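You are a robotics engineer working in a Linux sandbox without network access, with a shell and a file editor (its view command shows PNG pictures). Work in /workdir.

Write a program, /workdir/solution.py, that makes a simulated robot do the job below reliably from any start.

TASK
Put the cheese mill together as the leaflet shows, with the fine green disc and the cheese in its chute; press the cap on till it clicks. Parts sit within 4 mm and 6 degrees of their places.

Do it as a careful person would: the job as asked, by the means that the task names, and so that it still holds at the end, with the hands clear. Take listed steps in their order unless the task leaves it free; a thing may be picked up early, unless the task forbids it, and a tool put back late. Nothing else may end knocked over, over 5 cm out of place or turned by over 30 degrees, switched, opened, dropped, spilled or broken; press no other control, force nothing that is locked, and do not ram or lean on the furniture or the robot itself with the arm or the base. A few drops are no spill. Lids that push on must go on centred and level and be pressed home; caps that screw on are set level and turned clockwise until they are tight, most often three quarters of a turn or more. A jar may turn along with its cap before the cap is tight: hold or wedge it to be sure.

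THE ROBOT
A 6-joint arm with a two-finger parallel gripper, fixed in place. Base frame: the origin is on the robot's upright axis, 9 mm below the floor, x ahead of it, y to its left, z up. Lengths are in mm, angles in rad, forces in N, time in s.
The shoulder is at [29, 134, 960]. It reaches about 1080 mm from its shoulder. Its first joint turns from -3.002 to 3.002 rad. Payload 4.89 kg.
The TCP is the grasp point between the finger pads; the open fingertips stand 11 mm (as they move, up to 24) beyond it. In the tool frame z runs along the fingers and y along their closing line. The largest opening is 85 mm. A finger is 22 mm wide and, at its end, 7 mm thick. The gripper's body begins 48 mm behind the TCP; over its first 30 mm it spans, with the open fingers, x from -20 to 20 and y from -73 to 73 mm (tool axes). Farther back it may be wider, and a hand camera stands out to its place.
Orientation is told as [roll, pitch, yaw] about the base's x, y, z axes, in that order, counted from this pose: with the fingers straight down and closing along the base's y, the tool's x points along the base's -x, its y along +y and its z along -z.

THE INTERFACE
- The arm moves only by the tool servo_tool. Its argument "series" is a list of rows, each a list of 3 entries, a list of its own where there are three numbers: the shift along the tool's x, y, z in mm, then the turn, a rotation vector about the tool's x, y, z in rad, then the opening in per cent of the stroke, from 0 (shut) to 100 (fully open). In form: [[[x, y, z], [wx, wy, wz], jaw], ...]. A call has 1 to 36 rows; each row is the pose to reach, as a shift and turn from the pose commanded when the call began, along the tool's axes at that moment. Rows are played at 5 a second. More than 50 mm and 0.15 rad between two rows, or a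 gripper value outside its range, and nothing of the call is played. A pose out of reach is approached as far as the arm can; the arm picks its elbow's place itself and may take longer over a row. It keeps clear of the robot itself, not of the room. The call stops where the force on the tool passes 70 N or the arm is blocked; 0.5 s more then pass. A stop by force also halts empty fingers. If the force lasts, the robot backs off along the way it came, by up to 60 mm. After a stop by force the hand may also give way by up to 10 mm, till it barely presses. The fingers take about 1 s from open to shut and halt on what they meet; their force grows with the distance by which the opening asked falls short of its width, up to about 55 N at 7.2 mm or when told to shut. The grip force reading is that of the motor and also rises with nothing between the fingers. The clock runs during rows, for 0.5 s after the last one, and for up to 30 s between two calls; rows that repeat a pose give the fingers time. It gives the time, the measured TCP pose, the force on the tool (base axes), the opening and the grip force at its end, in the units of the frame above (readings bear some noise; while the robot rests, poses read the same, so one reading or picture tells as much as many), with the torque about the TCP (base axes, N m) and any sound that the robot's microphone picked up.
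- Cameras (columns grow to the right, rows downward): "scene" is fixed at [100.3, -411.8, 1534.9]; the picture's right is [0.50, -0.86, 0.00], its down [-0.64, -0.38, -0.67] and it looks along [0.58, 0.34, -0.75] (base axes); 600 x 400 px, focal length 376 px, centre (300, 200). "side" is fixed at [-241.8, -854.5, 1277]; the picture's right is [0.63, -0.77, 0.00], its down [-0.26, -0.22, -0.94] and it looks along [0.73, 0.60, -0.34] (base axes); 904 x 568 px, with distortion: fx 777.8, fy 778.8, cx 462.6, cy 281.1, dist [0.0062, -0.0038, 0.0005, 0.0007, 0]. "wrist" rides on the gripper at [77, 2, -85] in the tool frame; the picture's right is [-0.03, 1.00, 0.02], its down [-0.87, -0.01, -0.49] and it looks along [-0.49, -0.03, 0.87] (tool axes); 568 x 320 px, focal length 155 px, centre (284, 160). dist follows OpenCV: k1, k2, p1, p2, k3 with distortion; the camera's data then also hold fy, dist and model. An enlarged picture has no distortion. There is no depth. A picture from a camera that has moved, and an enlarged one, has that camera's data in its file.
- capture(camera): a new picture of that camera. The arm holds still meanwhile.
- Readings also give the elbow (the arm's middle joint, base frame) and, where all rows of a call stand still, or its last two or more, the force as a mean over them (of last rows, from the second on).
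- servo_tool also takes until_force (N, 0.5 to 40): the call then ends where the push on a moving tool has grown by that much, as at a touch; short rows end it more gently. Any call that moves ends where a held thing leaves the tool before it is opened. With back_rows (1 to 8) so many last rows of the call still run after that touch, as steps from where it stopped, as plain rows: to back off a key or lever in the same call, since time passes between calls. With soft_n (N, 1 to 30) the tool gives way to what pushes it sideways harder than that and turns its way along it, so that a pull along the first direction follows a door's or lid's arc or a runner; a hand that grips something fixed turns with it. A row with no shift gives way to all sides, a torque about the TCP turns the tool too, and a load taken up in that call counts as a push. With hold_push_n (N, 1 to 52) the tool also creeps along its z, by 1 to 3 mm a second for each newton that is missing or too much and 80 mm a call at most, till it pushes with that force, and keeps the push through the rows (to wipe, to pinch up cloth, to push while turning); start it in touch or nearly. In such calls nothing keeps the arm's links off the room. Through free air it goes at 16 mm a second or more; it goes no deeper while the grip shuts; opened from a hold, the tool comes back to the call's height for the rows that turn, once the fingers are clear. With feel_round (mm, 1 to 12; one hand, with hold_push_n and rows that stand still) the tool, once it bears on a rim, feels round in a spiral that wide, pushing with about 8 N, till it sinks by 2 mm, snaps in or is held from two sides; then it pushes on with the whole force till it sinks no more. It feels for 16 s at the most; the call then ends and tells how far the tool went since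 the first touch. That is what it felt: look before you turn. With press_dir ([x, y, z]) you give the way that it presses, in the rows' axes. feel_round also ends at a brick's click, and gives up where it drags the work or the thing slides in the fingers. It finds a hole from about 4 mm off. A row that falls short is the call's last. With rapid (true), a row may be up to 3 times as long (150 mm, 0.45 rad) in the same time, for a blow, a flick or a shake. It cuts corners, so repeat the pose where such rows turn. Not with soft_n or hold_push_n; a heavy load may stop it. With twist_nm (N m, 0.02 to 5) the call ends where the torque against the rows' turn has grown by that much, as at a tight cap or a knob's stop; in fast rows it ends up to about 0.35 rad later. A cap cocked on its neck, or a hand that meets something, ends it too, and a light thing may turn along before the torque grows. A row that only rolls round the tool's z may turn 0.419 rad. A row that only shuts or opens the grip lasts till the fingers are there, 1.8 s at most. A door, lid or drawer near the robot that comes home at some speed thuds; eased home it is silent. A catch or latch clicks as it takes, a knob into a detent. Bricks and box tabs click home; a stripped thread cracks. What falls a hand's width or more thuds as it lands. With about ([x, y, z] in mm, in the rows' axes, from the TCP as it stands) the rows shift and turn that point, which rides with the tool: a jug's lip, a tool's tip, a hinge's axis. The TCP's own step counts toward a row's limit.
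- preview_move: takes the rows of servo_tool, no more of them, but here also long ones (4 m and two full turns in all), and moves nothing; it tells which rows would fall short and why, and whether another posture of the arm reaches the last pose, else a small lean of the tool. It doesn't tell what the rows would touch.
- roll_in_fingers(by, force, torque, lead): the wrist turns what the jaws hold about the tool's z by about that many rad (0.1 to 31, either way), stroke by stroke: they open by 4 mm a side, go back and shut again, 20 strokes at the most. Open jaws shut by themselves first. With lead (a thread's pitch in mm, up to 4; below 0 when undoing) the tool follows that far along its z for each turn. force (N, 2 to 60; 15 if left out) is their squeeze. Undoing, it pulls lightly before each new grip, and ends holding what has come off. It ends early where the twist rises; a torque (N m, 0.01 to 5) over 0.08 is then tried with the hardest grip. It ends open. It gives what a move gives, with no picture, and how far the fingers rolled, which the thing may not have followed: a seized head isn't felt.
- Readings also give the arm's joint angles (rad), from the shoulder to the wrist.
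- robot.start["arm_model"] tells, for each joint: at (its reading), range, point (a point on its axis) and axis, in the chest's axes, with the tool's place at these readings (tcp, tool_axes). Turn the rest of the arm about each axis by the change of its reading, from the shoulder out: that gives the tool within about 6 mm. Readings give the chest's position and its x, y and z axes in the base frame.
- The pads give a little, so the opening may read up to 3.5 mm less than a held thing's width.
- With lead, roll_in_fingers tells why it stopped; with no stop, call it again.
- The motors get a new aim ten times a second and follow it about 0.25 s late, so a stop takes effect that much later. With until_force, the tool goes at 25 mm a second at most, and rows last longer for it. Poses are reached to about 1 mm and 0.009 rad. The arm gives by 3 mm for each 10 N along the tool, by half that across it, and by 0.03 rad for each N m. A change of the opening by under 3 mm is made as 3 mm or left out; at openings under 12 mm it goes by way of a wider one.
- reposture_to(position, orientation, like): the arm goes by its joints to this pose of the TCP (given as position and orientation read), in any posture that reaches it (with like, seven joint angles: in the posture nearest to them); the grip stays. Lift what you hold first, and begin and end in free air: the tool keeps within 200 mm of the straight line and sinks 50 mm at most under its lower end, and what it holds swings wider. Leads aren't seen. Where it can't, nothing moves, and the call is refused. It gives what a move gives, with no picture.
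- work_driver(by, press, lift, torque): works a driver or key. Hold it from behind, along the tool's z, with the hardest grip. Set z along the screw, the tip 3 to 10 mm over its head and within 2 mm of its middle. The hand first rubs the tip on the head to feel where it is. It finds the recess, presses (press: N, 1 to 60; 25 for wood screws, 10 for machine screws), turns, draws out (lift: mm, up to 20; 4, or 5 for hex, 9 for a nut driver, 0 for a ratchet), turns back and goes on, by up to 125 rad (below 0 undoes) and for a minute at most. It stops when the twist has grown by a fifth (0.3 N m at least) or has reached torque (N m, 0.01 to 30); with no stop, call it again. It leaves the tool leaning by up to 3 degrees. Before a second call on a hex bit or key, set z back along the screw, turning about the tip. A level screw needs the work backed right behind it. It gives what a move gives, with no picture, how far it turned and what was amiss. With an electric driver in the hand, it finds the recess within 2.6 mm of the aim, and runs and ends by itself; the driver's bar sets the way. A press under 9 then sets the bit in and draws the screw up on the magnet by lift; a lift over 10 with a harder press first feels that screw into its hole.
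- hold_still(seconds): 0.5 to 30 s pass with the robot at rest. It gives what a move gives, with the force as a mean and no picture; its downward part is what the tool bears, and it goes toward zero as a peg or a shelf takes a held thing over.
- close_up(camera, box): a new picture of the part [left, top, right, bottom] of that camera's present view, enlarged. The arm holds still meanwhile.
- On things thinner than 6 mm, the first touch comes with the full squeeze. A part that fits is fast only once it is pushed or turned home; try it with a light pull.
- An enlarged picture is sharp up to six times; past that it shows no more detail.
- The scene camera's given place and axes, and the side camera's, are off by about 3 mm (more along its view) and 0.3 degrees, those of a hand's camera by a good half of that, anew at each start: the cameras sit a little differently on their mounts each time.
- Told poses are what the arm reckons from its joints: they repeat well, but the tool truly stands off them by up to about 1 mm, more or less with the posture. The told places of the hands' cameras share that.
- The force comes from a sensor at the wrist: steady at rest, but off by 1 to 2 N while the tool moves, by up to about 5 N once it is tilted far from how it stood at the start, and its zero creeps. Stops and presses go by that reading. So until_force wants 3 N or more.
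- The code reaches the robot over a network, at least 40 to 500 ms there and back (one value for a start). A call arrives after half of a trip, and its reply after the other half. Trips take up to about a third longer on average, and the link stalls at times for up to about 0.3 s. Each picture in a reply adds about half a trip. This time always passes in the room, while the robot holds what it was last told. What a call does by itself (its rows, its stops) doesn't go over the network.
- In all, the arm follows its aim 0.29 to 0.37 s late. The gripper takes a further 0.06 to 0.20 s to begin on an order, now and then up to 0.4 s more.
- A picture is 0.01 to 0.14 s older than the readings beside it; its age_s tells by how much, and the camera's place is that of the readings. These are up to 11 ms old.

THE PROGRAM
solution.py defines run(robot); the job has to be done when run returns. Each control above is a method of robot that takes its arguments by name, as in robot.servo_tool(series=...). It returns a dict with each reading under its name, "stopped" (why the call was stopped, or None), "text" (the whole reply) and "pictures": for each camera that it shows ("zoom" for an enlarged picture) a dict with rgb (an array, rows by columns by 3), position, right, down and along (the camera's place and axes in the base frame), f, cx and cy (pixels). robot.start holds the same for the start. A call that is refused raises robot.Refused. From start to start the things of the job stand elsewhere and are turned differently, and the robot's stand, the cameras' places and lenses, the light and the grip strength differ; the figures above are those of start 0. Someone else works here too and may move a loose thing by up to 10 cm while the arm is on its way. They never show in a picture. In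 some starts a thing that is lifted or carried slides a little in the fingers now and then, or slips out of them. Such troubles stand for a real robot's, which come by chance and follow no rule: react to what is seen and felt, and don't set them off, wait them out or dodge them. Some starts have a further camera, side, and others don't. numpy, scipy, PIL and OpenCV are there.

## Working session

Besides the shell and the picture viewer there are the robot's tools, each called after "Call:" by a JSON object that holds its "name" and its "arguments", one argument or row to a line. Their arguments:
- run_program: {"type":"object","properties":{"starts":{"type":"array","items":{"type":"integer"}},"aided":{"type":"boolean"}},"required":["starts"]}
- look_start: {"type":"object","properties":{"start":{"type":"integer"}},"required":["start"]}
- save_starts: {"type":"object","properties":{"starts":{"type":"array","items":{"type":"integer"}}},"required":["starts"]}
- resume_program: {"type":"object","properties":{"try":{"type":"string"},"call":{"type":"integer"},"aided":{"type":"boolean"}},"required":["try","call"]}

Start 0 reads:
time: 0.0
position: [499.9, 239.5, 1092.2]
orientation: [0.0, 0.0, 0.002]
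wrist_force: [0.0, 0.0, 0.0]
ft_torque: [0.0, 0.0, 0.0]
opening: 85.1
finger_force: 0.1
joint angles: [0.227, -0.014, 0.0, 1.716, 1.7, 1.571, 0.227]
elbow: [52.1, 5.0, 1384.8]
chest position: [0.0, 0.1, 960.0]
chest axes: [[1.0, 0.0, 0.0], [0.0, 1.0, 0.0], [0.0, 0.0, 1.0]]
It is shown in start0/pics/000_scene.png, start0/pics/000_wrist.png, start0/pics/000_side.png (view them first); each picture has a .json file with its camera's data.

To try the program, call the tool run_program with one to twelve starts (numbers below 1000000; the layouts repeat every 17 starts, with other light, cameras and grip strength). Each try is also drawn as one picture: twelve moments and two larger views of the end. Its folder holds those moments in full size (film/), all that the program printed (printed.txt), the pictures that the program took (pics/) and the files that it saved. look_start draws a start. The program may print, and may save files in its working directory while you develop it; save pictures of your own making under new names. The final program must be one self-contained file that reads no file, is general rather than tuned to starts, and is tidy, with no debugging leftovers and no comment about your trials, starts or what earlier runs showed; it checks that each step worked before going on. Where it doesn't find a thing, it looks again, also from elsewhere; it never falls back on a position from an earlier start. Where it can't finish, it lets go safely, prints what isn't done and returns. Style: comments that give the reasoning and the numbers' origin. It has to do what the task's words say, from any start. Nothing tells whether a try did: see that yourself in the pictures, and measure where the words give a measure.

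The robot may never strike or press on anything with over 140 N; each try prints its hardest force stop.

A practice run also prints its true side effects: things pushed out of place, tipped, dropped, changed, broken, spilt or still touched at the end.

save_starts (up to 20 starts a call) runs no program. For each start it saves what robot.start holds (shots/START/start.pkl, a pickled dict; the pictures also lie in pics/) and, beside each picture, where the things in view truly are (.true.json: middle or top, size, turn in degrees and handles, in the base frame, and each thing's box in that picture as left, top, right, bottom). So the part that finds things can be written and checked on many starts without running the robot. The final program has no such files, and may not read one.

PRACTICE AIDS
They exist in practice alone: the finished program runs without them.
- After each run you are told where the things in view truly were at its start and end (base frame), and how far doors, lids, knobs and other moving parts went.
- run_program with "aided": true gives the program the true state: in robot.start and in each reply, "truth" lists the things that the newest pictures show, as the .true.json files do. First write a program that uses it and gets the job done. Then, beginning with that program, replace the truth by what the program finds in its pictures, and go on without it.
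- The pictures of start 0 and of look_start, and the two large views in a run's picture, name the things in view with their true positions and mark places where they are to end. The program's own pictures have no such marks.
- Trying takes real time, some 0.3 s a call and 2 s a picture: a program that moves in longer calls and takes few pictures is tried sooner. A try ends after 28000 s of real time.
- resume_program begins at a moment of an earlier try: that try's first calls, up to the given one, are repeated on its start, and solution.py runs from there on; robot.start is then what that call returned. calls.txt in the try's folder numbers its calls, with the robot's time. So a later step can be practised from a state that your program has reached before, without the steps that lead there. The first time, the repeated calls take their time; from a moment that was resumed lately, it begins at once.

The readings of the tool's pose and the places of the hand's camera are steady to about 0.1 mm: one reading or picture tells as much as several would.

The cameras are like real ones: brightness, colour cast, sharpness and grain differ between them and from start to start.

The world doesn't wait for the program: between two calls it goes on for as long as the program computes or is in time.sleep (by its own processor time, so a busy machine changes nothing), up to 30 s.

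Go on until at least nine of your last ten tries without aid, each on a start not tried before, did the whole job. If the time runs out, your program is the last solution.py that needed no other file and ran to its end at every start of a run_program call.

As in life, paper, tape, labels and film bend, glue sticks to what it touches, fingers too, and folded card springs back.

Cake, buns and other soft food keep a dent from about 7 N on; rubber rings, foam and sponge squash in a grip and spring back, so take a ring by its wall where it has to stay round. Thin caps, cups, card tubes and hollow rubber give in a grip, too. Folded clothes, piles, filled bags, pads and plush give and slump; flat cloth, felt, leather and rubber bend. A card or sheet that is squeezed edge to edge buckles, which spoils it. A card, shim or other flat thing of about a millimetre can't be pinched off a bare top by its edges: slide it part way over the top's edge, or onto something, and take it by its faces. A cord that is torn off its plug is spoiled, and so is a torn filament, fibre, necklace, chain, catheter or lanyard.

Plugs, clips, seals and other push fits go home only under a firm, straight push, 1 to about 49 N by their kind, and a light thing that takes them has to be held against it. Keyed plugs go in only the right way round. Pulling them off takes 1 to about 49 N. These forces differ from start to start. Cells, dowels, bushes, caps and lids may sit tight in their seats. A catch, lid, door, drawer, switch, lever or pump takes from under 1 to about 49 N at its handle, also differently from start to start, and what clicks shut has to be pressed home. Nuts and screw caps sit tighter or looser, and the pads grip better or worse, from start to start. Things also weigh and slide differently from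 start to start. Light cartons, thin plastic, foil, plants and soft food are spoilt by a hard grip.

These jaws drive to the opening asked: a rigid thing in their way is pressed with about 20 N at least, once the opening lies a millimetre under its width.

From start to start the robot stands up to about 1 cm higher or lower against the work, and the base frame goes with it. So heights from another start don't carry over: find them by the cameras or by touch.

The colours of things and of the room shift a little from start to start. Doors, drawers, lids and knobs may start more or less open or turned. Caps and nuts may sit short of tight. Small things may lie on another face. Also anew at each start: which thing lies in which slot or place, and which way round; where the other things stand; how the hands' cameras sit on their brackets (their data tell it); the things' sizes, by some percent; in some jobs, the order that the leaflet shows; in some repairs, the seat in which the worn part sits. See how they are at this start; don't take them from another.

```bash
cd /workdir; ls -laR . | head -50; cat start0/pics/*.json; nproc; free -g; python3 -V; python3 -c "import cv2, scipy, numpy; print(cv2.__version__, scipy.__version__, numpy.__version__)"; pip list 2>/dev/null
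```

```text
.:
total 16
drwxr-xr-x  4 agent agent 4096 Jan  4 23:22 .
drwxr-xr-x 22 root  root  4096 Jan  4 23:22 ..
drwxr-xr-x  2 agent agent 4096 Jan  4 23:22 pics
drwxr-xr-x  3 agent agent 4096 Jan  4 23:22 start0

./pics:
total 8
drwxr-xr-x 2 agent agent 4096 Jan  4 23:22 .
drwxr-xr-x 4 agent agent 4096 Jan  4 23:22 ..

./start0:
total 12
drwxr-xr-x 3 agent agent 4096 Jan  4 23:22 .
drwxr-xr-x 4 agent agent 4096 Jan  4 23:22 ..
drwxr-xr-x 2 agent agent 4096 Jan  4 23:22 pics

./start0/pics:
total 1300
drwxr-xr-x 2 agent agent   4096 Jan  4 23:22 .
drwxr-xr-x 3 agent agent   4096 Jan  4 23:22 ..
-rw-r--r-- 1 agent agent    195 Jan  1  1970 000_scene.json
-rw-r--r-- 1 agent agent 369859 Jan  1  1970 000_scene.png
-rw-r--r-- 1 agent agent    274 Jan  1  1970 000_side.json
-rw-r--r-- 1 agent agent 661922 Jan  1  1970 000_side.png
-rw-r--r-- 1 agent agent    197 Jan  1  1970 000_wrist.json
-rw-r--r-- 1 agent agent 270661 Jan  1  1970 000_wrist.png
{"position": [100.3, -411.8, 1534.9], "right": [0.5041, -0.8636, 0.0], "down": [-0.6442, -0.376, -0.666], "along": [0.5752, 0.3358, -0.7459], "f": 376.1, "cx": 300.0, "cy": 200.0, "age_s": 0.068}{"position": [-241.8, -854.5, 1277.0], "right": [0.6343, -0.7731, 0.0], "down": [-0.2637, -0.2163, -0.94], "along": [0.7268, 0.5962, -0.3411], "f": 777.8, "cx": 462.6, "cy": 281.1, "fy": 778.8, "dist": [0.0062, -0.0038, 0.0005, 0.0007, 0], "model": "radial", "age_s": 0.104}{"position": [422.9, 241.6, 1176.8], "right": [0.0233, 0.9996, -0.0155], "down": [0.8708, -0.0126, 0.4915], "along": [0.4911, -0.025, -0.8708], "f": 154.7, "cx": 284.0, "cy": 160.0, "age_s": 0.043}2
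               total        used        free      shared  buff/cache   available
Mem:               3           0           3           0           0           3
Swap:              0           0           0
Python 3.13.15
4.12.0 1.16.1 2.3.5
```

View /workdir/start0/pics/000_scene.png

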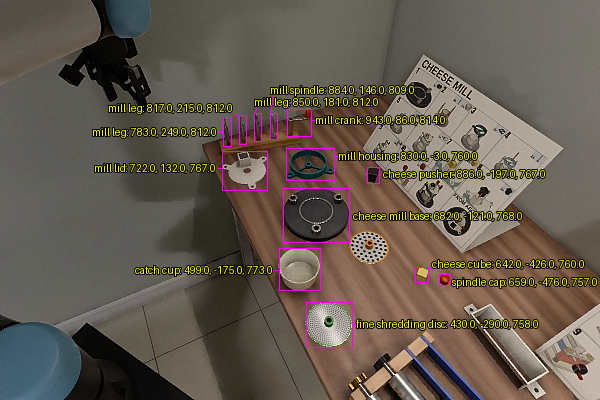

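View /workdir/start0/pics/000_wrist.png

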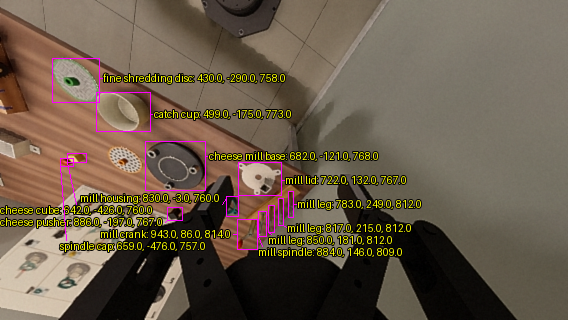

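View /workdir/start0/pics/000_side.png

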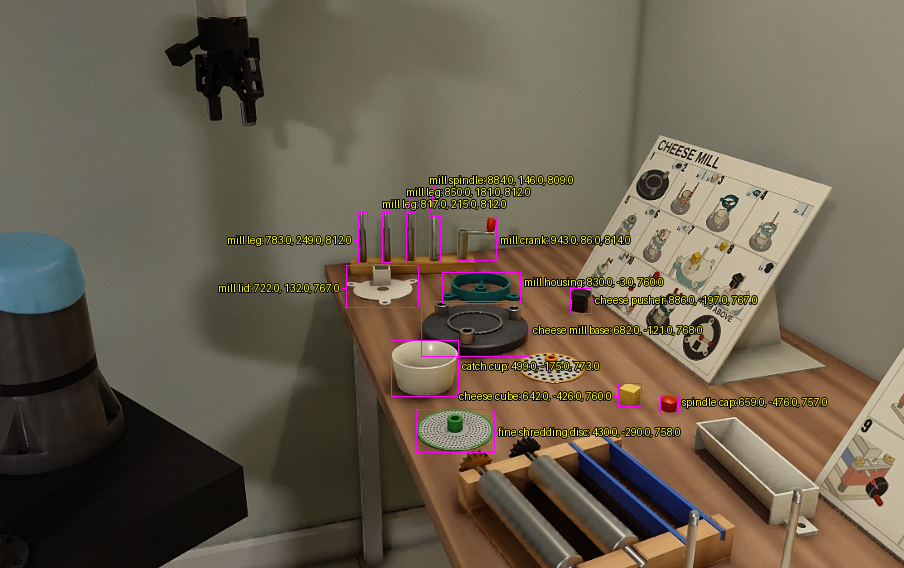

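Call:
{"name": "save_starts", "arguments": {
  "starts": [0,1,2,3,4,5,6,7,8,9,10,11,12,13,14,15,16]
}}

```text
shots/0: start.pkl, pics/000_scene.true.json, pics/000_wrist.true.json, pics/000_side.true.json
shots/1: start.pkl, pics/000_scene.true.json, pics/000_wrist.true.json, pics/000_side.true.json
shots/2: start.pkl, pics/000_scene.true.json, pics/000_wrist.true.json, pics/000_side.true.json
shots/3: start.pkl, pics/000_scene.true.json, pics/000_wrist.true.json, pics/000_side.true.json
shots/4: start.pkl, pics/000_scene.true.json, pics/000_wrist.true.json, pics/000_side.true.json
shots/5: start.pkl, pics/000_scene.true.json, pics/000_wrist.true.json, pics/000_side.true.json
shots/6: start.pkl, pics/000_scene.true.json, pics/000_wrist.true.json, pics/000_side.true.json
shots/7: start.pkl, pics/000_scene.true.json, pics/000_wrist.true.json, pics/000_side.true.json
shots/8: start.pkl, pics/000_scene.true.json, pics/000_wrist.true.json, pics/000_side.true.json
shots/9: start.pkl, pics/000_scene.true.json, pics/000_wrist.true.json, pics/000_side.true.json
shots/10: start.pkl, pics/000_scene.true.json, pics/000_wrist.true.json, pics/000_side.true.json
shots/11: start.pkl, pics/000_scene.true.json, pics/000_wrist.true.json, pics/000_side.true.json
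shots/12: start.pkl, pics/000_scene.true.json, pics/000_wrist.true.json, pics/000_side.true.json
shots/13: start.pkl, pics/000_scene.true.json, pics/000_wrist.true.json, pics/000_side.true.json
shots/14: start.pkl, pics/000_scene.true.json, pics/000_wrist.true.json, pics/000_side.true.json
shots/15: start.pkl, pics/000_scene.true.json, pics/000_wrist.true.json, pics/000_side.true.json
shots/16: start.pkl, pics/000_scene.true.json, pics/000_wrist.true.json, pics/000_side.true.json
```

```bash
cd /workdir; ls -R shots | head -40; cat shots/0/pics/*scene.true.json
```

```text
shots:
0
1
10
11
12
13
14
15
16
2
3
4
5
6
7
8
9

shots/0:
pics
start.pkl

shots/0/pics:
000_scene.json
000_scene.png
000_scene.true.json
000_side.json
000_side.png
000_side.true.json
000_wrist.json
000_wrist.png
000_wrist.true.json

shots/1:
pics
start.pkl

shots/1/pics:
000_scene.json
{"time_s": 0.0, "things": [{"name": "cheese mill base", "centre": [682.0, -121.0, 768.0], "size": [176.0, 176.0, 38.0], "yaw": -119.0, "tilt": 0, "foot_top_z": [749.0, 787.0], "box": [283, 188, 349, 242]}, {"name": "mill leg", "centre": [783.0, 249.0, 812.0], "size": [14.0, 14.0, 119.0], "yaw": 174.0, "tilt": 0, "foot_top_z": [753.0, 872.0], "box": [223, 117, 231, 146]}, {"name": "mill leg", "centre": [817.0, 215.0, 812.0], "size": [14.0, 14.0, 119.0], "yaw": -95.0, "tilt": 0, "foot_top_z": [753.0, 872.0], "box": [239, 115, 246, 144]}, {"name": "mill leg", "centre": [850.0, 181.0, 812.0], "size": [14.0, 14.0, 119.0], "yaw": 127.0, "tilt": 0, "foot_top_z": [753.0, 872.0], "box": [254, 113, 261, 141]}, {"name": "catch cup", "centre": [499.0, -175.0, 773.0], "size": [94.0, 92.0, 48.0], "yaw": -124.0, "tilt": 0, "foot_top_z": [749.0, 797.0], "box": [279, 248, 320, 290]}, {"name": "mill housing", "centre": [830.0, -3.0, 760.0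], "size": [139.0, 136.0, 22.0], "yaw": 68.0, "tilt": 0, "foot_top_z": [749.0, 771.0], "box": [286, 148, 334, 180]}, {"name": "mill spindle", "centre": [884.0, 146.0, 809.0], "size": [22.0, 22.0, 108.0], "yaw": 166.0, "tilt": 0, "foot_top_z": [755.0, 863.0], "box": [270, 113, 277, 139]}, {"name": "fine shredding disc", "centre": [430.0, -290.0, 758.0], "size": [100.0, 100.0, 18.0], "yaw": -105.0, "tilt": 0, "foot_top_z": [749.0, 767.0], "box": [306, 302, 352, 347]}, {"name": "mill lid", "centre": [722.0, 132.0, 767.0], "size": [140.0, 136.0, 36.0], "yaw": 138.0, "tilt": 0, "foot_top_z": [749.0, 785.0], "box": [222, 151, 267, 190]}, {"name": "cheese cube", "centre": [642.0, -426.0, 760.0], "size": [22.0, 22.0, 22.0], "yaw": 2.0, "tilt": 0, "foot_top_z": [749.0, 771.0], "box": [415, 267, 428, 282]}, {"name": "cheese pusher", "centre": [886.0, -197.0, 767.0], "size": [30.0, 30.0, 36.0], "yaw": -167.0, "tilt": 0, "foot_top_z": [749.0, 785.0], "box": [367, 167, 379, 183]}, {"name": "mill crank", "centre": [943.0, 86.0, 814.0], "size": [74.0, 20.0, 88.0], "yaw": -46.0, "tilt": 4, "foot_top_z": [767.0, 860.0], "box": [287, 109, 311, 136]}, {"name": "spindle cap", "centre": [659.0, -476.0, 757.0], "size": [22.0, 22.0, 17.0], "yaw": 63.0, "tilt": 0, "foot_top_z": [749.0, 766.0], "box": [439, 274, 450, 285]}]}
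```

```bash
cd /workdir; cat > show.py <<'E'
import pickle,json,numpy as np
from PIL import Image
s=pickle.load(open('shots/0/start.pkl','rb'))
for k,v in s.items():
    if k!='pictures': print(k,':',v)
print({k:(v if k!='rgb' else v.shape) for k,v in s['pictures']['side'].items()})
for i in range(17):
    s=pickle.load(open(f'shots/{i}/start.pkl','rb'))
    print(i,s['position'],s['orientation'],s['joint angles'],list(s['pictures']),s['pictures']['scene']['position'],s['pictures']['scene']['f'],s['pictures']['wrist']['f'],s['pictures']['wrist']['rgb'].shape)
    for t in json.load(open(f'shots/{i}/pics/000_scene.true.json'))['things']:
        print('    ',t['name'],t['centre'],t['size'],t['yaw'],t['tilt'],t['foot_top_z'])
ims=[Image.open(f'shots/{i}/pics/000_scene.png') for i in range(17)]
for k in range(2):
    W=Image.new('RGB',(1800,1200))
    for j,im in enumerate(ims[k*9:k*9+9]): W.paste(im,(j%3*600,j//3*400))
    W.save(f'pics/m{k}.png')
E
python3 show.py
```

```text
stopped : None
text : time: 0.0
position: [499.9, 239.5, 1092.2]
orientation: [0.0, 0.0, 0.002]
wrist_force: [0.0, 0.0, 0.0]
ft_torque: [0.0, 0.0, 0.0]
opening: 85.1
finger_force: 0.1
joint angles: [0.227, -0.014, 0.0, 1.716, 1.7, 1.571, 0.227]
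elbow: [52.1, 5.0, 1384.8]
chest position: [0.0, 0.1, 960.0]
chest axes: [[1.0, 0.0, 0.0], [0.0, 1.0, 0.0], [0.0, 0.0, 1.0]]
time : 0.0
position : [499.9, 239.5, 1092.2]
orientation : [0.0, 0.0, 0.002]
wrist_force : [0.0, 0.0, 0.0]
ft_torque : [0.0, 0.0, 0.0]
opening : 85.1
finger_force : 0.1
joint angles : [0.227, -0.014, 0.0, 1.716, 1.7, 1.571, 0.227]
elbow : [52.1, 5.0, 1384.8]
chest position : [0.0, 0.1, 960.0]
chest axes : [[1.0, 0.0, 0.0], [0.0, 1.0, 0.0], [0.0, 0.0, 1.0]]
arm_model : {'at': [0.22759, -0.01466, 0.0, 1.71514, 1.70065, 1.57097, 0.22672], 'range': [[-2.96706, 2.96706], [-1.65806, 1.95477], [0.0, 0.0], [0.03491, 2.86234], [-1.15192, 4.76475], [-2.96706, 2.96706], [-3.05433, 3.05433]], 'point': [[60.0, 0.0, 0.0], [28.9, 134.4, 0.0], [28.9, 134.4, 0.0], [52.4, 5.4, 425.0], [431.0, 93.1, 374.3], [402.4, 216.9, 374.3], [499.8, 239.4, 274.3]], 'axis': [[0.0, 0.0, 1.0], [-0.2257, 0.9742, 0.0], [0.0, 0.0, 0.0], [-0.2257, 0.9742, 0.0], [0.2257, -0.9742, 0.0], [-0.9742, -0.2257, -0.0002], [0.0002, -0.0001, -1.0]], 'slides': [False, False, False, False, False, False, False], 'tcp': [499.8, 239.4, 132.3], 'tool_axes': [[-1.0, -0.001, -0.0002], [-0.001, 1.0, -0.0001], [0.0002, -0.0001, -1.0]]}
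{'position': array([-241.8, -854.5, 1277. ]), 'right': array([ 0.6343, -0.7731,  0.    ]), 'down': array([-0.2637, -0.2163, -0.94  ]), 'along': array([ 0.7268,  0.5962, -0.3411]), 'f': 777.8, 'cx': 462.6, 'cy': 281.1, 'fy': 778.8, 'dist': array([ 0.0062, -0.0038,  0.0005,  0.0007,  0.    ]), 'model': 'radial', 'age_s': 0.104, 'rgb': (568, 904, 3)}
0 [499.9, 239.5, 1092.2] [0.0, 0.0, 0.002] [0.227, -0.014, 0.0, 1.716, 1.7, 1.571, 0.227] ['scene', 'wrist', 'side'] [ 100.3 -411.8 1534.9] 376.1 154.7 (320, 568, 3)
     cheese mill base [682.0, -121.0, 768.0] [176.0, 176.0, 38.0] -119.0 0 [749.0, 787.0]
     mill leg [783.0, 249.0, 812.0] [14.0, 14.0, 119.0] 174.0 0 [753.0, 872.0]
     mill leg [817.0, 215.0, 812.0] [14.0, 14.0, 119.0] -95.0 0 [753.0, 872.0]
     mill leg [850.0, 181.0, 812.0] [14.0, 14.0, 119.0] 127.0 0 [753.0, 872.0]
     catch cup [499.0, -175.0, 773.0] [94.0, 92.0, 48.0] -124.0 0 [749.0, 797.0]
     mill housing [830.0, -3.0, 760.0] [139.0, 136.0, 22.0] 68.0 0 [749.0, 771.0]
     mill spindle [884.0, 146.0, 809.0] [22.0, 22.0, 108.0] 166.0 0 [755.0, 863.0]
     fine shredding disc [430.0, -290.0, 758.0] [100.0, 100.0, 18.0] -105.0 0 [749.0, 767.0]
     mill lid [722.0, 132.0, 767.0] [140.0, 136.0, 36.0] 138.0 0 [749.0, 785.0]
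     cheese cube [642.0, -426.0, 760.0] [22.0, 22.0, 22.0] 2.0 0 [749.0, 771.0]
     cheese pusher [886.0, -197.0, 767.0] [30.0, 30.0, 36.0] -167.0 0 [749.0, 785.0]
     mill crank [943.0, 86.0, 814.0] [74.0, 20.0, 88.0] -46.0 4 [767.0, 860.0]
     spindle cap [659.0, -476.0, 757.0] [22.0, 22.0, 17.0] 63.0 0 [749.0, 766.0]
1 [499.7, -319.5, 1028.3] [0.0, 0.0, 0.0] [-0.878, 0.12, 0.0, 1.738, 1.859, 1.571, -0.878] ['scene', 'wrist', 'side'] [ 158.8 -878.4 1893.8] 525.6 161.4 (320, 568, 3)
     cheese mill base [624.0, -304.0, 762.0] [176.0, 176.0, 38.0] -140.0 0 [743.0, 781.0]
     mill leg [819.0, -36.0, 807.0] [14.0, 14.0, 119.0] 103.0 0 [747.0, 866.0]
     mill leg [852.0, -71.0, 807.0] [14.0, 14.0, 119.0] 17.0 0 [747.0, 866.0]
     mill leg [885.0, -106.0, 807.0] [14.0, 14.0, 119.0] 131.0 0 [747.0, 866.0]
     catch cup [387.0, -238.0, 767.0] [94.0, 92.0, 48.0] -131.0 0 [743.0, 792.0]
     mill housing [685.0, -77.0, 754.0] [139.0, 136.0, 22.0] -166.0 0 [743.0, 765.0]
     mill spindle [918.0, -141.0, 803.0] [22.0, 22.0, 108.0] -131.0 0 [749.0, 857.0]
     fine shredding disc [301.0, -361.0, 752.0] [100.0, 100.0, 18.0] 141.0 0 [743.0, 761.0]
     mill lid [803.0, -220.0, 761.0] [140.0, 136.0, 36.0] -124.0 0 [743.0, 779.0]
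     cheese cube [362.0, -471.0, 754.0] [22.0, 22.0, 22.0] 80.0 0 [743.0, 765.0]
     cheese pusher [451.0, -358.0, 761.0] [30.0, 30.0, 36.0] 125.0 0 [743.0, 779.0]
     mill crank [976.0, -204.0, 808.0] [74.0, 20.0, 88.0] -47.0 4 [762.0, 854.0]
     spindle cap [436.0, -594.0, 752.0] [22.0, 22.0, 17.0] -48.0 0 [743.0, 760.0]
     coarse shredding disc [530.0, -483.0, 752.0] [100.0, 100.0, 18.0] -176.0 0 [743.0, 761.0]
     cheese mill leaflet [832.0, -461.0, 874.0] [415.0, 191.0, 262.0] -143.0 0 [743.0, 1006.0]
2 [219.0, -547.7, 996.5] [0.0, 0.0, 0.002] [-1.525, 0.206, 0.0, 1.723, 1.93, 1.571, -1.527] ['scene', 'wrist', 'side'] [ 138.5 -962.7 1432.7] 510.3 167.8 (320, 568, 3)
     cheese mill base [602.0, -359.0, 751.0] [176.0, 176.0, 38.0] -127.0 0 [732.0, 770.0]
     mill leg [820.0, -84.0, 796.0] [14.0, 14.0, 119.0] -2.0 0 [736.0, 855.0]
     mill leg [853.0, -119.0, 796.0] [14.0, 14.0, 119.0] 81.0 0 [736.0, 855.0]
     mill leg [885.0, -155.0, 796.0] [14.0, 14.0, 119.0] -167.0 0 [736.0, 855.0]
     catch cup [431.0, -356.0, 757.0] [94.0, 92.0, 48.0] -163.0 0 [732.0, 781.0]
     mill housing [847.0, -328.0, 743.0] [139.0, 136.0, 22.0] -135.0 0 [732.0, 754.0]
     mill spindle [918.0, -190.0, 792.0] [22.0, 22.0, 108.0] -76.0 0 [738.0, 846.0]
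     fine shredding disc [312.0, -400.0, 741.0] [100.0, 100.0, 18.0] 32.0 0 [732.0, 750.0]
     mill lid [706.0, -187.0, 750.0] [140.0, 136.0, 36.0] -151.0 0 [732.0, 768.0]
     cheese cube [409.0, -526.0, 743.0] [22.0, 22.0, 22.0] 52.0 0 [732.0, 754.0]
     cheese pusher [635.0, -508.0, 750.0] [30.0, 30.0, 36.0] -148.0 0 [732.0, 768.0]
     mill crank [975.0, -253.0, 797.0] [74.0, 20.0, 88.0] -48.0 4 [751.0, 843.0]
     spindle cap [703.0, -547.0, 741.0] [22.0, 22.0, 17.0] -158.0 0 [732.0, 749.0]
     idler roller [178.0, -570.0, 765.0] [34.0, 34.0, 213.0] 120.0 90 [747.0, 784.0]
     drive roller [140.0, -520.0, 765.0] [34.0, 34.0, 231.0] 120.0 90 [747.0, 784.0]
     scraper strip [199.0, -619.0, 756.0] [195.0, 5.0, 30.0] -150.0 0 [741.0, 770.0]
3 [602.5, 6.8, 1062.1] [0.0, 0.0, 0.0] [-0.237, 0.098, 0.0, 1.676, 1.773, 1.571, -0.237] ['scene', 'wrist', 'side'] [ -42.9 -382.4 1350.9] 426.4 166.9 (320, 568, 3)
     cheese mill base [662.0, -141.0, 768.0] [176.0, 176.0, 38.0] -135.0 0 [749.0, 787.0]
     mill leg [770.0, 162.0, 812.0] [14.0, 14.0, 119.0] -129.0 0 [753.0, 872.0]
     mill leg [811.0, 137.0, 812.0] [14.0, 14.0, 119.0] 101.0 0 [753.0, 872.0]
     mill leg [852.0, 113.0, 812.0] [14.0, 14.0, 119.0] 55.0 0 [753.0, 872.0]
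     catch cup [531.0, -215.0, 773.0] [94.0, 92.0, 48.0] -110.0 0 [749.0, 797.0]
     mill housing [652.0, 86.0, 760.0] [139.0, 136.0, 22.0] -14.0 0 [749.0, 771.0]
     mill spindle [893.0, 88.0, 809.0] [22.0, 22.0, 108.0] -68.0 0 [755.0, 863.0]
     fine shredding disc [446.0, -317.0, 758.0] [100.0, 100.0, 18.0] 154.0 0 [749.0, 767.0]
     mill lid [875.0, -25.0, 767.0] [140.0, 136.0, 36.0] -15.0 0 [749.0, 785.0]
     cheese cube [626.0, -260.0, 760.0] [22.0, 22.0, 22.0] -149.0 0 [749.0, 771.0]
     cheese pusher [761.0, -453.0, 767.0] [30.0, 30.0, 36.0] -28.0 0 [749.0, 785.0]
     mill crank [966.0, 44.0, 814.0] [74.0, 20.0, 88.0] -31.0 4 [767.0, 860.0]
     spindle cap [861.0, -147.0, 757.0] [22.0, 22.0, 17.0] 106.0 0 [749.0, 766.0]
     parts block [856.0, 111.0, 775.0] [250.0, 50.0, 52.0] -31.0 0 [749.0, 801.0]
4 [537.1, 137.6, 1074.5] [0.0, 0.0, 0.0] [0.007, -0.017, 0.0, 1.765, 1.747, 1.571, 0.007] ['scene', 'wrist', 'side'] [ 156.1 -775.8 1680. ] 549.5 155.0 (320, 568, 3)
     cheese mill base [678.0, 17.0, 765.0] [176.0, 176.0, 38.0] -139.0 0 [746.0, 784.0]
     mill leg [805.0, 328.0, 809.0] [14.0, 14.0, 119.0] -145.0 0 [750.0, 869.0]
     mill leg [843.0, 299.0, 809.0] [14.0, 14.0, 119.0] 176.0 0 [750.0, 869.0]
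     mill leg [882.0, 271.0, 809.0] [14.0, 14.0, 119.0] 84.0 0 [750.0, 869.0]
     catch cup [558.0, -89.0, 770.0] [94.0, 92.0, 48.0] -133.0 0 [746.0, 794.0]
     mill housing [916.0, 101.0, 757.0] [139.0, 136.0, 22.0] -107.0 0 [746.0, 768.0]
     mill spindle [921.0, 243.0, 806.0] [22.0, 22.0, 108.0] 35.0 0 [752.0, 860.0]
     fine shredding disc [485.0, -181.0, 755.0] [100.0, 100.0, 18.0] -102.0 0 [746.0, 764.0]
     mill lid [740.0, 182.0, 764.0] [140.0, 136.0, 36.0] -129.0 0 [746.0, 782.0]
     cheese cube [675.0, -278.0, 757.0] [22.0, 22.0, 22.0] -93.0 0 [746.0, 768.0]
     cheese pusher [830.0, -60.0, 764.0] [30.0, 30.0, 36.0] -94.0 0 [746.0, 782.0]
     mill crank [989.0, 192.0, 811.0] [74.0, 20.0, 88.0] -36.0 4 [764.0, 857.0]
     spindle cap [624.0, -130.0, 754.0] [22.0, 22.0, 17.0] -6.0 0 [746.0, 763.0]
5 [413.2, -367.6, 1059.0] [0.0, 0.002, 0.002] [-1.072, 0.021, 0.0, 1.765, 1.785, 1.573, -1.072] ['scene', 'wrist', 'side'] [ 250.2 -801.4 1378.2] 417.9 175.8 (320, 568, 3)
     cheese mill base [594.0, -183.0, 750.0] [176.0, 176.0, 38.0] -132.0 0 [731.0, 769.0]
     mill leg [727.0, 160.0, 794.0] [14.0, 14.0, 119.0] 2.0 0 [735.0, 854.0]
     mill leg [770.0, 138.0, 794.0] [14.0, 14.0, 119.0] 57.0 0 [735.0, 854.0]
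     mill leg [813.0, 117.0, 794.0] [14.0, 14.0, 119.0] 125.0 0 [735.0, 854.0]
     catch cup [424.0, -219.0, 755.0] [94.0, 92.0, 48.0] -109.0 0 [731.0, 779.0]
     mill housing [645.0, 40.0, 742.0] [139.0, 136.0, 22.0] -132.0 0 [731.0, 753.0]
     mill spindle [856.0, 95.0, 791.0] [22.0, 22.0, 108.0] 71.0 0 [737.0, 845.0]
     fine shredding disc [362.0, -330.0, 740.0] [100.0, 100.0, 18.0] 67.0 0 [731.0, 749.0]
     mill lid [789.0, -35.0, 749.0] [140.0, 136.0, 36.0] -113.0 0 [731.0, 767.0]
     cheese cube [699.0, -286.0, 742.0] [22.0, 22.0, 22.0] 140.0 0 [731.0, 753.0]
     cheese pusher [475.0, -380.0, 749.0] [30.0, 30.0, 36.0] 90.0 0 [731.0, 767.0]
     mill crank [932.0, 56.0, 796.0] [74.0, 20.0, 88.0] -27.0 4 [749.0, 842.0]
     spindle cap [458.0, -449.0, 739.0] [22.0, 22.0, 17.0] -89.0 0 [731.0, 748.0]
     drive roller [256.0, -496.0, 764.0] [34.0, 34.0, 233.0] 130.0 90 [745.0, 782.0]
     idler roller [304.0, -538.0, 764.0] [34.0, 34.0, 215.0] 130.0 90 [745.0, 782.0]
     roller rest [306.0, -551.0, 750.0] [198.0, 200.0, 39.0] -140.0 0 [731.0, 770.0]
6 [544.5, 132.1, 1079.1] [0.0, 0.0, -0.002] [-0.003, -0.007, 0.0, 1.74, 1.733, 1.571, -0.002] ['scene', 'wrist', 'side'] [-179.8 -560.4 1459.7] 413.9 167.4 (320, 568, 3)
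     cheese mill base [469.0, -322.0, 769.0] [176.0, 176.0, 38.0] -158.0 0 [750.0, 788.0]
     mill leg [671.0, -49.0, 813.0] [14.0, 14.0, 119.0] -102.0 0 [754.0, 873.0]
     mill leg [700.0, -88.0, 813.0] [14.0, 14.0, 119.0] -20.0 0 [754.0, 873.0]
     mill leg [728.0, -126.0, 813.0] [14.0, 14.0, 119.0] -50.0 0 [754.0, 873.0]
     catch cup [314.0, -303.0, 774.0] [94.0, 92.0, 48.0] -142.0 0 [750.0, 798.0]
     mill housing [670.0, -276.0, 761.0] [139.0, 136.0, 22.0] -128.0 0 [750.0, 772.0]
     mill spindle [756.0, -165.0, 810.0] [22.0, 22.0, 108.0] -68.0 0 [756.0, 864.0]
     fine shredding disc [184.0, -339.0, 759.0] [100.0, 100.0, 18.0] -160.0 0 [750.0, 768.0]
     mill lid [580.0, -139.0, 768.0] [140.0, 136.0, 36.0] -127.0 0 [750.0, 786.0]
     cheese cube [366.0, -222.0, 761.0] [22.0, 22.0, 22.0] -109.0 0 [750.0, 772.0]
     cheese pusher [341.0, -394.0, 768.0] [30.0, 30.0, 36.0] 123.0 0 [750.0, 786.0]
     mill crank [806.0, -234.0, 815.0] [74.0, 20.0, 88.0] -54.0 4 [769.0, 861.0]
     spindle cap [316.0, -587.0, 758.0] [22.0, 22.0, 17.0] -48.0 0 [750.0, 767.0]
7 [584.4, -207.8, 1078.0] [-0.002, 0.0, 0.0] [-0.618, 0.143, 0.0, 1.585, 1.728, 1.571, -0.618] ['scene', 'wrist', 'side'] [-272.4 -263.7 1373.7] 456.1 153.7 (320, 568, 3)
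     cheese mill base [485.0, -345.0, 757.0] [176.0, 176.0, 38.0] -140.0 0 [738.0, 776.0]
     mill leg [700.0, -64.0, 801.0] [14.0, 14.0, 119.0] -145.0 0 [742.0, 861.0]
     mill leg [724.0, -105.0, 801.0] [14.0, 14.0, 119.0] 173.0 0 [742.0, 861.0]
     mill leg [747.0, -147.0, 801.0] [14.0, 14.0, 119.0] -47.0 0 [742.0, 861.0]
     catch cup [266.0, -313.0, 762.0] [94.0, 92.0, 48.0] -167.0 0 [738.0, 786.0]
     mill housing [591.0, -118.0, 749.0] [139.0, 136.0, 22.0] 94.0 0 [738.0, 760.0]
     mill spindle [771.0, -189.0, 798.0] [22.0, 22.0, 108.0] 129.0 0 [744.0, 852.0]
     fine shredding disc [188.0, -397.0, 747.0] [100.0, 100.0, 18.0] -163.0 0 [738.0, 756.0]
     mill lid [676.0, -325.0, 756.0] [140.0, 136.0, 36.0] -138.0 0 [738.0, 774.0]
     cheese cube [215.0, -516.0, 749.0] [22.0, 22.0, 22.0] 39.0 0 [738.0, 760.0]
     cheese pusher [399.0, -209.0, 756.0] [30.0, 30.0, 36.0] -67.0 0 [738.0, 774.0]
     mill crank [813.0, -263.0, 803.0] [74.0, 20.0, 88.0] -61.0 4 [756.0, 849.0]
     spindle cap [517.0, -189.0, 746.0] [22.0, 22.0, 17.0] 18.0 0 [738.0, 755.0]
     parts block [749.0, -151.0, 764.0] [250.0, 50.0, 52.0] -60.0 0 [738.0, 790.0]
8 [182.5, -566.9, 1038.1] [-0.002, 0.0, -0.002] [-1.592, 0.199, 0.0, 1.62, 1.82, 1.571, -1.59] ['scene', 'wrist', 'side'] [-245.4 -504.4 1356.6] 544.4 168.6 (320, 568, 3)
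     cheese mill base [470.0, -387.0, 767.0] [176.0, 176.0, 38.0] -151.0 0 [748.0, 786.0]
     mill leg [733.0, -194.0, 811.0] [14.0, 14.0, 119.0] -128.0 0 [752.0, 871.0]
     mill leg [752.0, -239.0, 811.0] [14.0, 14.0, 119.0] -73.0 0 [752.0, 871.0]
     mill leg [770.0, -283.0, 811.0] [14.0, 14.0, 119.0] -126.0 0 [752.0, 871.0]
     catch cup [308.0, -395.0, 772.0] [94.0, 92.0, 48.0] -149.0 0 [748.0, 796.0]
     mill housing [709.0, -383.0, 759.0] [139.0, 136.0, 22.0] -143.0 0 [748.0, 770.0]
     mill spindle [789.0, -328.0, 808.0] [22.0, 22.0, 108.0] -133.0 0 [754.0, 862.0]
     fine shredding disc [199.0, -457.0, 757.0] [100.0, 100.0, 18.0] -153.0 0 [748.0, 766.0]
     mill lid [613.0, -251.0, 766.0] [140.0, 136.0, 36.0] -162.0 0 [748.0, 784.0]
     cheese cube [351.0, -731.0, 759.0] [22.0, 22.0, 22.0] 45.0 0 [748.0, 770.0]
     cheese pusher [404.0, -255.0, 766.0] [30.0, 30.0, 36.0] -125.0 0 [748.0, 784.0]
     mill crank [821.0, -406.0, 813.0] [74.0, 20.0, 88.0] -68.0 4 [766.0, 859.0]
     spindle cap [313.0, -312.0, 756.0] [22.0, 22.0, 17.0] -77.0 0 [748.0, 765.0]
     idler roller [55.0, -575.0, 779.0] [32.0, 32.0, 205.0] 116.0 90 [762.0, 797.0]
     scraper strip [71.0, -624.0, 770.0] [187.0, 5.0, 29.0] -154.0 0 [756.0, 784.0]
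     scraper strip [89.0, -661.0, 770.0] [187.0, 5.0, 29.0] -154.0 0 [756.0, 784.0]
9 [559.8, -98.9, 1041.1] [0.0, -0.002, 0.002] [-0.463, 0.03, 0.0, 1.805, 1.834, 1.571, -0.464] ['scene', 'wrist', 'side'] [-503.9 -455.2 2175.6] 549.5 152.0 (320, 568, 3)
     cheese mill base [581.0, -531.0, 757.0] [176.0, 176.0, 38.0] 142.0 0 [738.0, 776.0]
     mill leg [731.0, -193.0, 802.0] [14.0, 14.0, 119.0] 12.0 0 [742.0, 861.0]
     mill leg [765.0, -227.0, 802.0] [14.0, 14.0, 119.0] 34.0 0 [742.0, 861.0]
     mill leg [800.0, -260.0, 802.0] [14.0, 14.0, 119.0] -171.0 0 [742.0, 861.0]
     catch cup [751.0, -413.0, 762.0] [94.0, 92.0, 48.0] -21.0 0 [738.0, 787.0]
     mill housing [568.0, -324.0, 749.0] [139.0, 136.0, 22.0] -62.0 0 [738.0, 760.0]
     mill spindle [834.0, -294.0, 798.0] [22.0, 22.0, 108.0] -88.0 0 [744.0, 852.0]
     fine shredding disc [235.0, -525.0, 747.0] [100.0, 100.0, 18.0] -66.0 0 [738.0, 756.0]
     mill lid [429.0, -412.0, 756.0] [140.0, 136.0, 36.0] -144.0 0 [738.0, 774.0]
     cheese cube [366.0, -708.0, 749.0] [22.0, 22.0, 22.0] 93.0 0 [738.0, 760.0]
     cheese pusher [265.0, -626.0, 756.0] [30.0, 30.0, 36.0] -124.0 0 [738.0, 774.0]
     mill crank [895.0, -353.0, 803.0] [74.0, 20.0, 88.0] -45.0 4 [757.0, 849.0]
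     spindle cap [333.0, -624.0, 747.0] [22.0, 22.0, 17.0] 84.0 0 [738.0, 755.0]
     parts block [803.0, -263.0, 764.0] [250.0, 50.0, 52.0] -44.0 0 [738.0, 790.0]
10 [504.9, -58.2, 993.3] [0.0, 0.0, 0.002] [-0.433, -0.082, 0.0, 2.04, 1.96, 1.571, -0.435] ['scene', 'wrist', 'side'] [ 364.9 -727.9 1533.7] 432.5 162.4 (320, 568, 3)
     cheese mill base [585.0, -119.0, 757.0] [176.0, 176.0, 38.0] -131.0 0 [738.0, 776.0]
     mill leg [684.0, 187.0, 802.0] [14.0, 14.0, 119.0] 38.0 0 [742.0, 861.0]
     mill leg [726.0, 164.0, 802.0] [14.0, 14.0, 119.0] 127.0 0 [742.0, 861.0]
     mill leg [767.0, 140.0, 802.0] [14.0, 14.0, 119.0] -95.0 0 [742.0, 861.0]
     catch cup [441.0, -191.0, 763.0] [94.0, 92.0, 48.0] -122.0 0 [738.0, 787.0]
     mill housing [376.0, -301.0, 749.0] [139.0, 136.0, 22.0] -124.0 0 [738.0, 760.0]
     mill spindle [809.0, 116.0, 798.0] [22.0, 22.0, 108.0] 60.0 0 [744.0, 852.0]
     fine shredding disc [645.0, 85.0, 747.0] [100.0, 100.0, 18.0] -146.0 0 [738.0, 756.0]
     mill lid [775.0, -45.0, 756.0] [140.0, 136.0, 36.0] -145.0 0 [738.0, 774.0]
     cheese cube [618.0, -423.0, 749.0] [22.0, 22.0, 22.0] -97.0 0 [738.0, 760.0]
     cheese pusher [722.0, -182.0, 756.0] [30.0, 30.0, 36.0] 138.0 0 [738.0, 774.0]
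     mill crank [883.0, 73.0, 803.0] [74.0, 20.0, 88.0] -30.0 4 [757.0, 849.0]
     spindle cap [515.0, -250.0, 747.0] [22.0, 22.0, 17.0] -78.0 0 [738.0, 755.0]
     coarse shredding disc [638.0, -335.0, 747.0] [100.0, 100.0, 18.0] -106.0 0 [738.0, 756.0]
     parts block [771.0, 138.0, 764.0] [250.0, 50.0, 52.0] -30.0 0 [738.0, 790.0]
11 [384.8, 512.9, 1032.6] [0.002, -0.001, -0.002] [0.784, 0.265, 0.0, 1.552, 1.819, 1.571, 0.785] ['scene', 'wrist', 'side'] [ -92.  -657.3 1658.9] 549.5 149.9 (320, 568, 3)
     cheese mill base [625.0, 72.0, 758.0] [176.0, 176.0, 38.0] -106.0 0 [739.0, 777.0]
     mill leg [685.0, 420.0, 803.0] [14.0, 14.0, 119.0] -160.0 0 [743.0, 862.0]
     mill leg [728.0, 397.0, 803.0] [14.0, 14.0, 119.0] -107.0 0 [743.0, 862.0]
     mill leg [770.0, 374.0, 803.0] [14.0, 14.0, 119.0] -4.0 0 [743.0, 862.0]
     catch cup [491.0, 1.0, 763.0] [94.0, 92.0, 48.0] -122.0 0 [739.0, 788.0]
     mill housing [798.0, 224.0, 750.0] [139.0, 136.0, 22.0] -31.0 0 [739.0, 761.0]
     mill spindle [812.0, 351.0, 799.0] [22.0, 22.0, 108.0] -66.0 0 [745.0, 853.0]
     fine shredding disc [426.0, -110.0, 748.0] [100.0, 100.0, 18.0] -123.0 0 [739.0, 757.0]
     mill lid [636.0, 277.0, 757.0] [140.0, 136.0, 36.0] -135.0 0 [739.0, 775.0]
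     cheese cube [533.0, -246.0, 750.0] [22.0, 22.0, 22.0] -154.0 0 [739.0, 761.0]
     cheese pusher [514.0, -156.0, 757.0] [30.0, 30.0, 36.0] -145.0 0 [739.0, 775.0]
     mill crank [887.0, 311.0, 804.0] [74.0, 20.0, 88.0] -29.0 4 [758.0, 850.0]
     spindle cap [774.0, -11.0, 748.0] [22.0, 22.0, 17.0] -163.0 0 [739.0, 756.0]
12 [552.2, 83.3, 1061.2] [0.0, 0.0, 0.0] [-0.105, -0.005, 0.0, 1.787, 1.78, 1.571, -0.105] ['scene', 'wrist', 'side'] [ -32.9 -564.  1647.8] 391.9 166.4 (320, 568, 3)
     cheese mill base [489.0, -378.0, 764.0] [176.0, 176.0, 38.0] -140.0 0 [745.0, 783.0]
     mill leg [706.0, -93.0, 809.0] [14.0, 14.0, 119.0] 56.0 0 [749.0, 868.0]
     mill leg [733.0, -133.0, 809.0] [14.0, 14.0, 119.0] -170.0 0 [749.0, 868.0]
     mill leg [759.0, -174.0, 809.0] [14.0, 14.0, 119.0] 21.0 0 [749.0, 868.0]
     catch cup [325.0, -392.0, 770.0] [94.0, 92.0, 48.0] -158.0 0 [745.0, 794.0]
     mill housing [639.0, -236.0, 756.0] [139.0, 136.0, 22.0] -162.0 0 [745.0, 767.0]
     mill spindle [786.0, -214.0, 805.0] [22.0, 22.0, 108.0] 95.0 0 [751.0, 859.0]
     fine shredding disc [227.0, -479.0, 754.0] [100.0, 100.0, 18.0] -155.0 0 [745.0, 763.0]
     mill lid [752.0, -358.0, 763.0] [140.0, 136.0, 36.0] -133.0 0 [745.0, 781.0]
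     cheese cube [395.0, -472.0, 756.0] [22.0, 22.0, 22.0] -23.0 0 [745.0, 767.0]
     cheese pusher [607.0, -467.0, 763.0] [30.0, 30.0, 36.0] -47.0 0 [745.0, 781.0]
     mill crank [832.0, -285.0, 810.0] [74.0, 20.0, 88.0] -57.0 4 [764.0, 857.0]
     spindle cap [271.0, -564.0, 754.0] [22.0, 22.0, 17.0] -53.0 0 [745.0, 762.0]
13 [516.3, -73.5, 977.4] [0.0, 0.0, 0.002] [-0.454, -0.03, 0.0, 2.037, 2.005, 1.571, -0.454] ['scene', 'wrist', 'side'] [ 171.5 -616.4 1523.1] 387.3 159.0 (320, 568, 3)
     cheese mill base [545.0, -108.0, 754.0] [176.0, 176.0, 38.0] -138.0 0 [735.0, 773.0]
     mill leg [778.0, 172.0, 799.0] [14.0, 14.0, 119.0] -31.0 0 [739.0, 858.0]
     mill leg [803.0, 131.0, 799.0] [14.0, 14.0, 119.0] 77.0 0 [739.0, 858.0]
     mill leg [828.0, 90.0, 799.0] [14.0, 14.0, 119.0] 120.0 0 [739.0, 858.0]
     catch cup [379.0, -202.0, 760.0] [94.0, 92.0, 48.0] -136.0 0 [735.0, 784.0]
     mill housing [779.0, -56.0, 746.0] [139.0, 136.0, 22.0] -121.0 0 [735.0, 757.0]
     mill spindle [853.0, 49.0, 795.0] [22.0, 22.0, 108.0] -129.0 0 [741.0, 849.0]
     fine shredding disc [309.0, -304.0, 744.0] [100.0, 100.0, 18.0] 30.0 0 [735.0, 753.0]
     mill lid [660.0, 58.0, 753.0] [140.0, 136.0, 36.0] -126.0 0 [735.0, 771.0]
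     cheese cube [482.0, -487.0, 746.0] [22.0, 22.0, 22.0] 169.0 0 [735.0, 757.0]
     cheese pusher [467.0, -266.0, 753.0] [30.0, 30.0, 36.0] 145.0 0 [735.0, 771.0]
     mill crank [897.0, -23.0, 800.0] [74.0, 20.0, 88.0] -59.0 4 [754.0, 847.0]
     spindle cap [401.0, -407.0, 744.0] [22.0, 22.0, 17.0] 26.0 0 [735.0, 752.0]
     coarse shredding disc [526.0, -379.0, 744.0] [100.0, 100.0, 18.0] -148.0 0 [735.0, 753.0]
     cheese mill leaflet [780.0, -351.0, 861.0] [399.0, 183.0, 252.0] -131.0 0 [735.0, 987.0]
     parts block [830.0, 87.0, 761.0] [250.0, 50.0, 52.0] -59.0 0 [735.0, 787.0]
14 [578.6, -159.1, 985.3] [0.0, 0.0, 0.0] [-0.548, 0.152, 0.0, 1.819, 1.972, 1.571, -0.548] ['scene', 'wrist', 'side'] [-458.8 -251.4 1639.5] 549.5 154.1 (320, 568, 3)
     cheese mill base [550.0, -258.0, 757.0] [176.0, 176.0, 38.0] -137.0 0 [738.0, 776.0]
     mill leg [781.0, -82.0, 802.0] [14.0, 14.0, 119.0] 92.0 0 [742.0, 861.0]
     mill leg [822.0, -107.0, 802.0] [14.0, 14.0, 119.0] -119.0 0 [742.0, 861.0]
     mill leg [863.0, -132.0, 802.0] [14.0, 14.0, 119.0] 81.0 0 [742.0, 861.0]
     catch cup [398.0, -337.0, 762.0] [94.0, 92.0, 48.0] -150.0 0 [738.0, 787.0]
     mill housing [780.0, -243.0, 749.0] [139.0, 136.0, 22.0] -155.0 0 [738.0, 760.0]
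     mill spindle [905.0, -157.0, 798.0] [22.0, 22.0, 108.0] 109.0 0 [744.0, 852.0]
     fine shredding disc [296.0, -411.0, 747.0] [100.0, 100.0, 18.0] -123.0 0 [738.0, 756.0]
     mill lid [674.0, -113.0, 756.0] [140.0, 136.0, 36.0] -133.0 0 [738.0, 774.0]
     cheese cube [568.0, -397.0, 749.0] [22.0, 22.0, 22.0] 115.0 0 [738.0, 760.0]
     cheese pusher [490.0, -559.0, 756.0] [30.0, 30.0, 36.0] 160.0 0 [738.0, 774.0]
     mill crank [977.0, -201.0, 803.0] [74.0, 20.0, 88.0] -31.0 4 [757.0, 849.0]
     spindle cap [448.0, -426.0, 747.0] [22.0, 22.0, 17.0] -41.0 0 [738.0, 755.0]
     parts block [867.0, -134.0, 764.0] [250.0, 50.0, 52.0] -31.0 0 [738.0, 790.0]
     coarse shredding disc [520.0, -475.0, 747.0] [100.0, 100.0, 18.0] -145.0 0 [738.0, 756.0]
     cheese mill leaflet [763.0, -531.0, 863.0] [396.0, 182.0, 250.0] -147.0 0 [738.0, 988.0]
15 [338.4, -462.0, 1018.5] [0.0, 0.0, 0.0] [-1.279, 0.117, 0.0, 1.768, 1.887, 1.571, -1.279] ['scene', 'wrist', 'side'] [ 427.1 -853.2 1464.8] 425.7 142.9 (320, 568, 3)
     cheese mill base [607.0, -168.0, 751.0] [176.0, 176.0, 38.0] -136.0 0 [732.0, 770.0]
     mill leg [750.0, 123.0, 796.0] [14.0, 14.0, 119.0] -63.0 0 [736.0, 855.0]
     mill leg [789.0, 94.0, 796.0] [14.0, 14.0, 119.0] 172.0 0 [736.0, 855.0]
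     mill leg [827.0, 66.0, 796.0] [14.0, 14.0, 119.0] 111.0 0 [736.0, 855.0]
     catch cup [428.0, -184.0, 756.0] [94.0, 92.0, 48.0] -117.0 0 [732.0, 781.0]
     mill housing [649.0, 90.0, 743.0] [139.0, 136.0, 22.0] -36.0 0 [732.0, 754.0]
     mill spindle [865.0, 37.0, 792.0] [22.0, 22.0, 108.0] -146.0 0 [738.0, 846.0]
     fine shredding disc [343.0, -323.0, 741.0] [100.0, 100.0, 18.0] -53.0 0 [732.0, 750.0]
     mill lid [782.0, -52.0, 750.0] [140.0, 136.0, 36.0] 61.0 0 [732.0, 768.0]
     cheese cube [517.0, -265.0, 743.0] [22.0, 22.0, 22.0] 40.0 0 [732.0, 754.0]
     cheese pusher [557.0, -478.0, 750.0] [30.0, 30.0, 36.0] 108.0 0 [732.0, 768.0]
     mill crank [933.0, -14.0, 797.0] [74.0, 20.0, 88.0] -37.0 4 [751.0, 843.0]
     spindle cap [436.0, -348.0, 741.0] [22.0, 22.0, 17.0] -120.0 0 [732.0, 749.0]
     idler roller [211.0, -531.0, 763.0] [32.0, 32.0, 202.0] 131.0 90 [746.0, 781.0]
     scraper strip [240.0, -573.0, 754.0] [184.0, 5.0, 28.0] -139.0 0 [740.0, 768.0]
     drive roller [166.0, -492.0, 763.0] [32.0, 32.0, 219.0] 131.0 90 [746.0, 781.0]
16 [352.5, -318.1, 1074.4] [0.0, 0.0, 0.002] [-1.141, -0.18, 0.0, 1.909, 1.73, 1.571, -1.143] ['scene', 'wrist', 'side'] [-121.3  -86.1 1368.2] 418.1 146.9 (320, 568, 3)
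     cheese mill base [641.0, -138.0, 752.0] [176.0, 176.0, 38.0] -114.0 0 [733.0, 771.0]
     mill leg [827.0, 194.0, 797.0] [14.0, 14.0, 119.0] -8.0 0 [737.0, 856.0]
     mill leg [851.0, 153.0, 797.0] [14.0, 14.0, 119.0] -1.0 0 [737.0, 856.0]
     mill leg [875.0, 111.0, 797.0] [14.0, 14.0, 119.0] 58.0 0 [737.0, 856.0]
     catch cup [438.0, -92.0, 757.0] [94.0, 92.0, 48.0] -130.0 0 [733.0, 782.0]
     mill housing [673.0, 122.0, 744.0] [139.0, 136.0, 22.0] -138.0 0 [733.0, 755.0]
     mill spindle [899.0, 70.0, 793.0] [22.0, 22.0, 108.0] -85.0 0 [739.0, 847.0]
     fine shredding disc [355.0, -217.0, 742.0] [100.0, 100.0, 18.0] -153.0 0 [733.0, 751.0]
     mill lid [799.0, 25.0, 751.0] [140.0, 136.0, 36.0] -121.0 0 [733.0, 769.0]
     cheese cube [479.0, -254.0, 744.0] [22.0, 22.0, 22.0] -28.0 0 [733.0, 755.0]
     cheese pusher [546.0, 21.0, 751.0] [30.0, 30.0, 36.0] -33.0 0 [733.0, 769.0]
     mill crank [942.0, -4.0, 798.0] [74.0, 20.0, 88.0] -60.0 4 [752.0, 844.0]
     spindle cap [432.0, -332.0, 742.0] [22.0, 22.0, 17.0] -101.0 0 [733.0, 750.0]
     idler roller [220.0, -447.0, 767.0] [34.0, 34.0, 218.0] 146.0 90 [748.0, 786.0]
     scraper strip [261.0, -483.0, 757.0] [199.0, 5.0, 30.0] -124.0 0 [742.0, 772.0]
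     drive roller [161.0, -419.0, 767.0] [34.0, 34.0, 236.0] 146.0 90 [748.0, 786.0]
```

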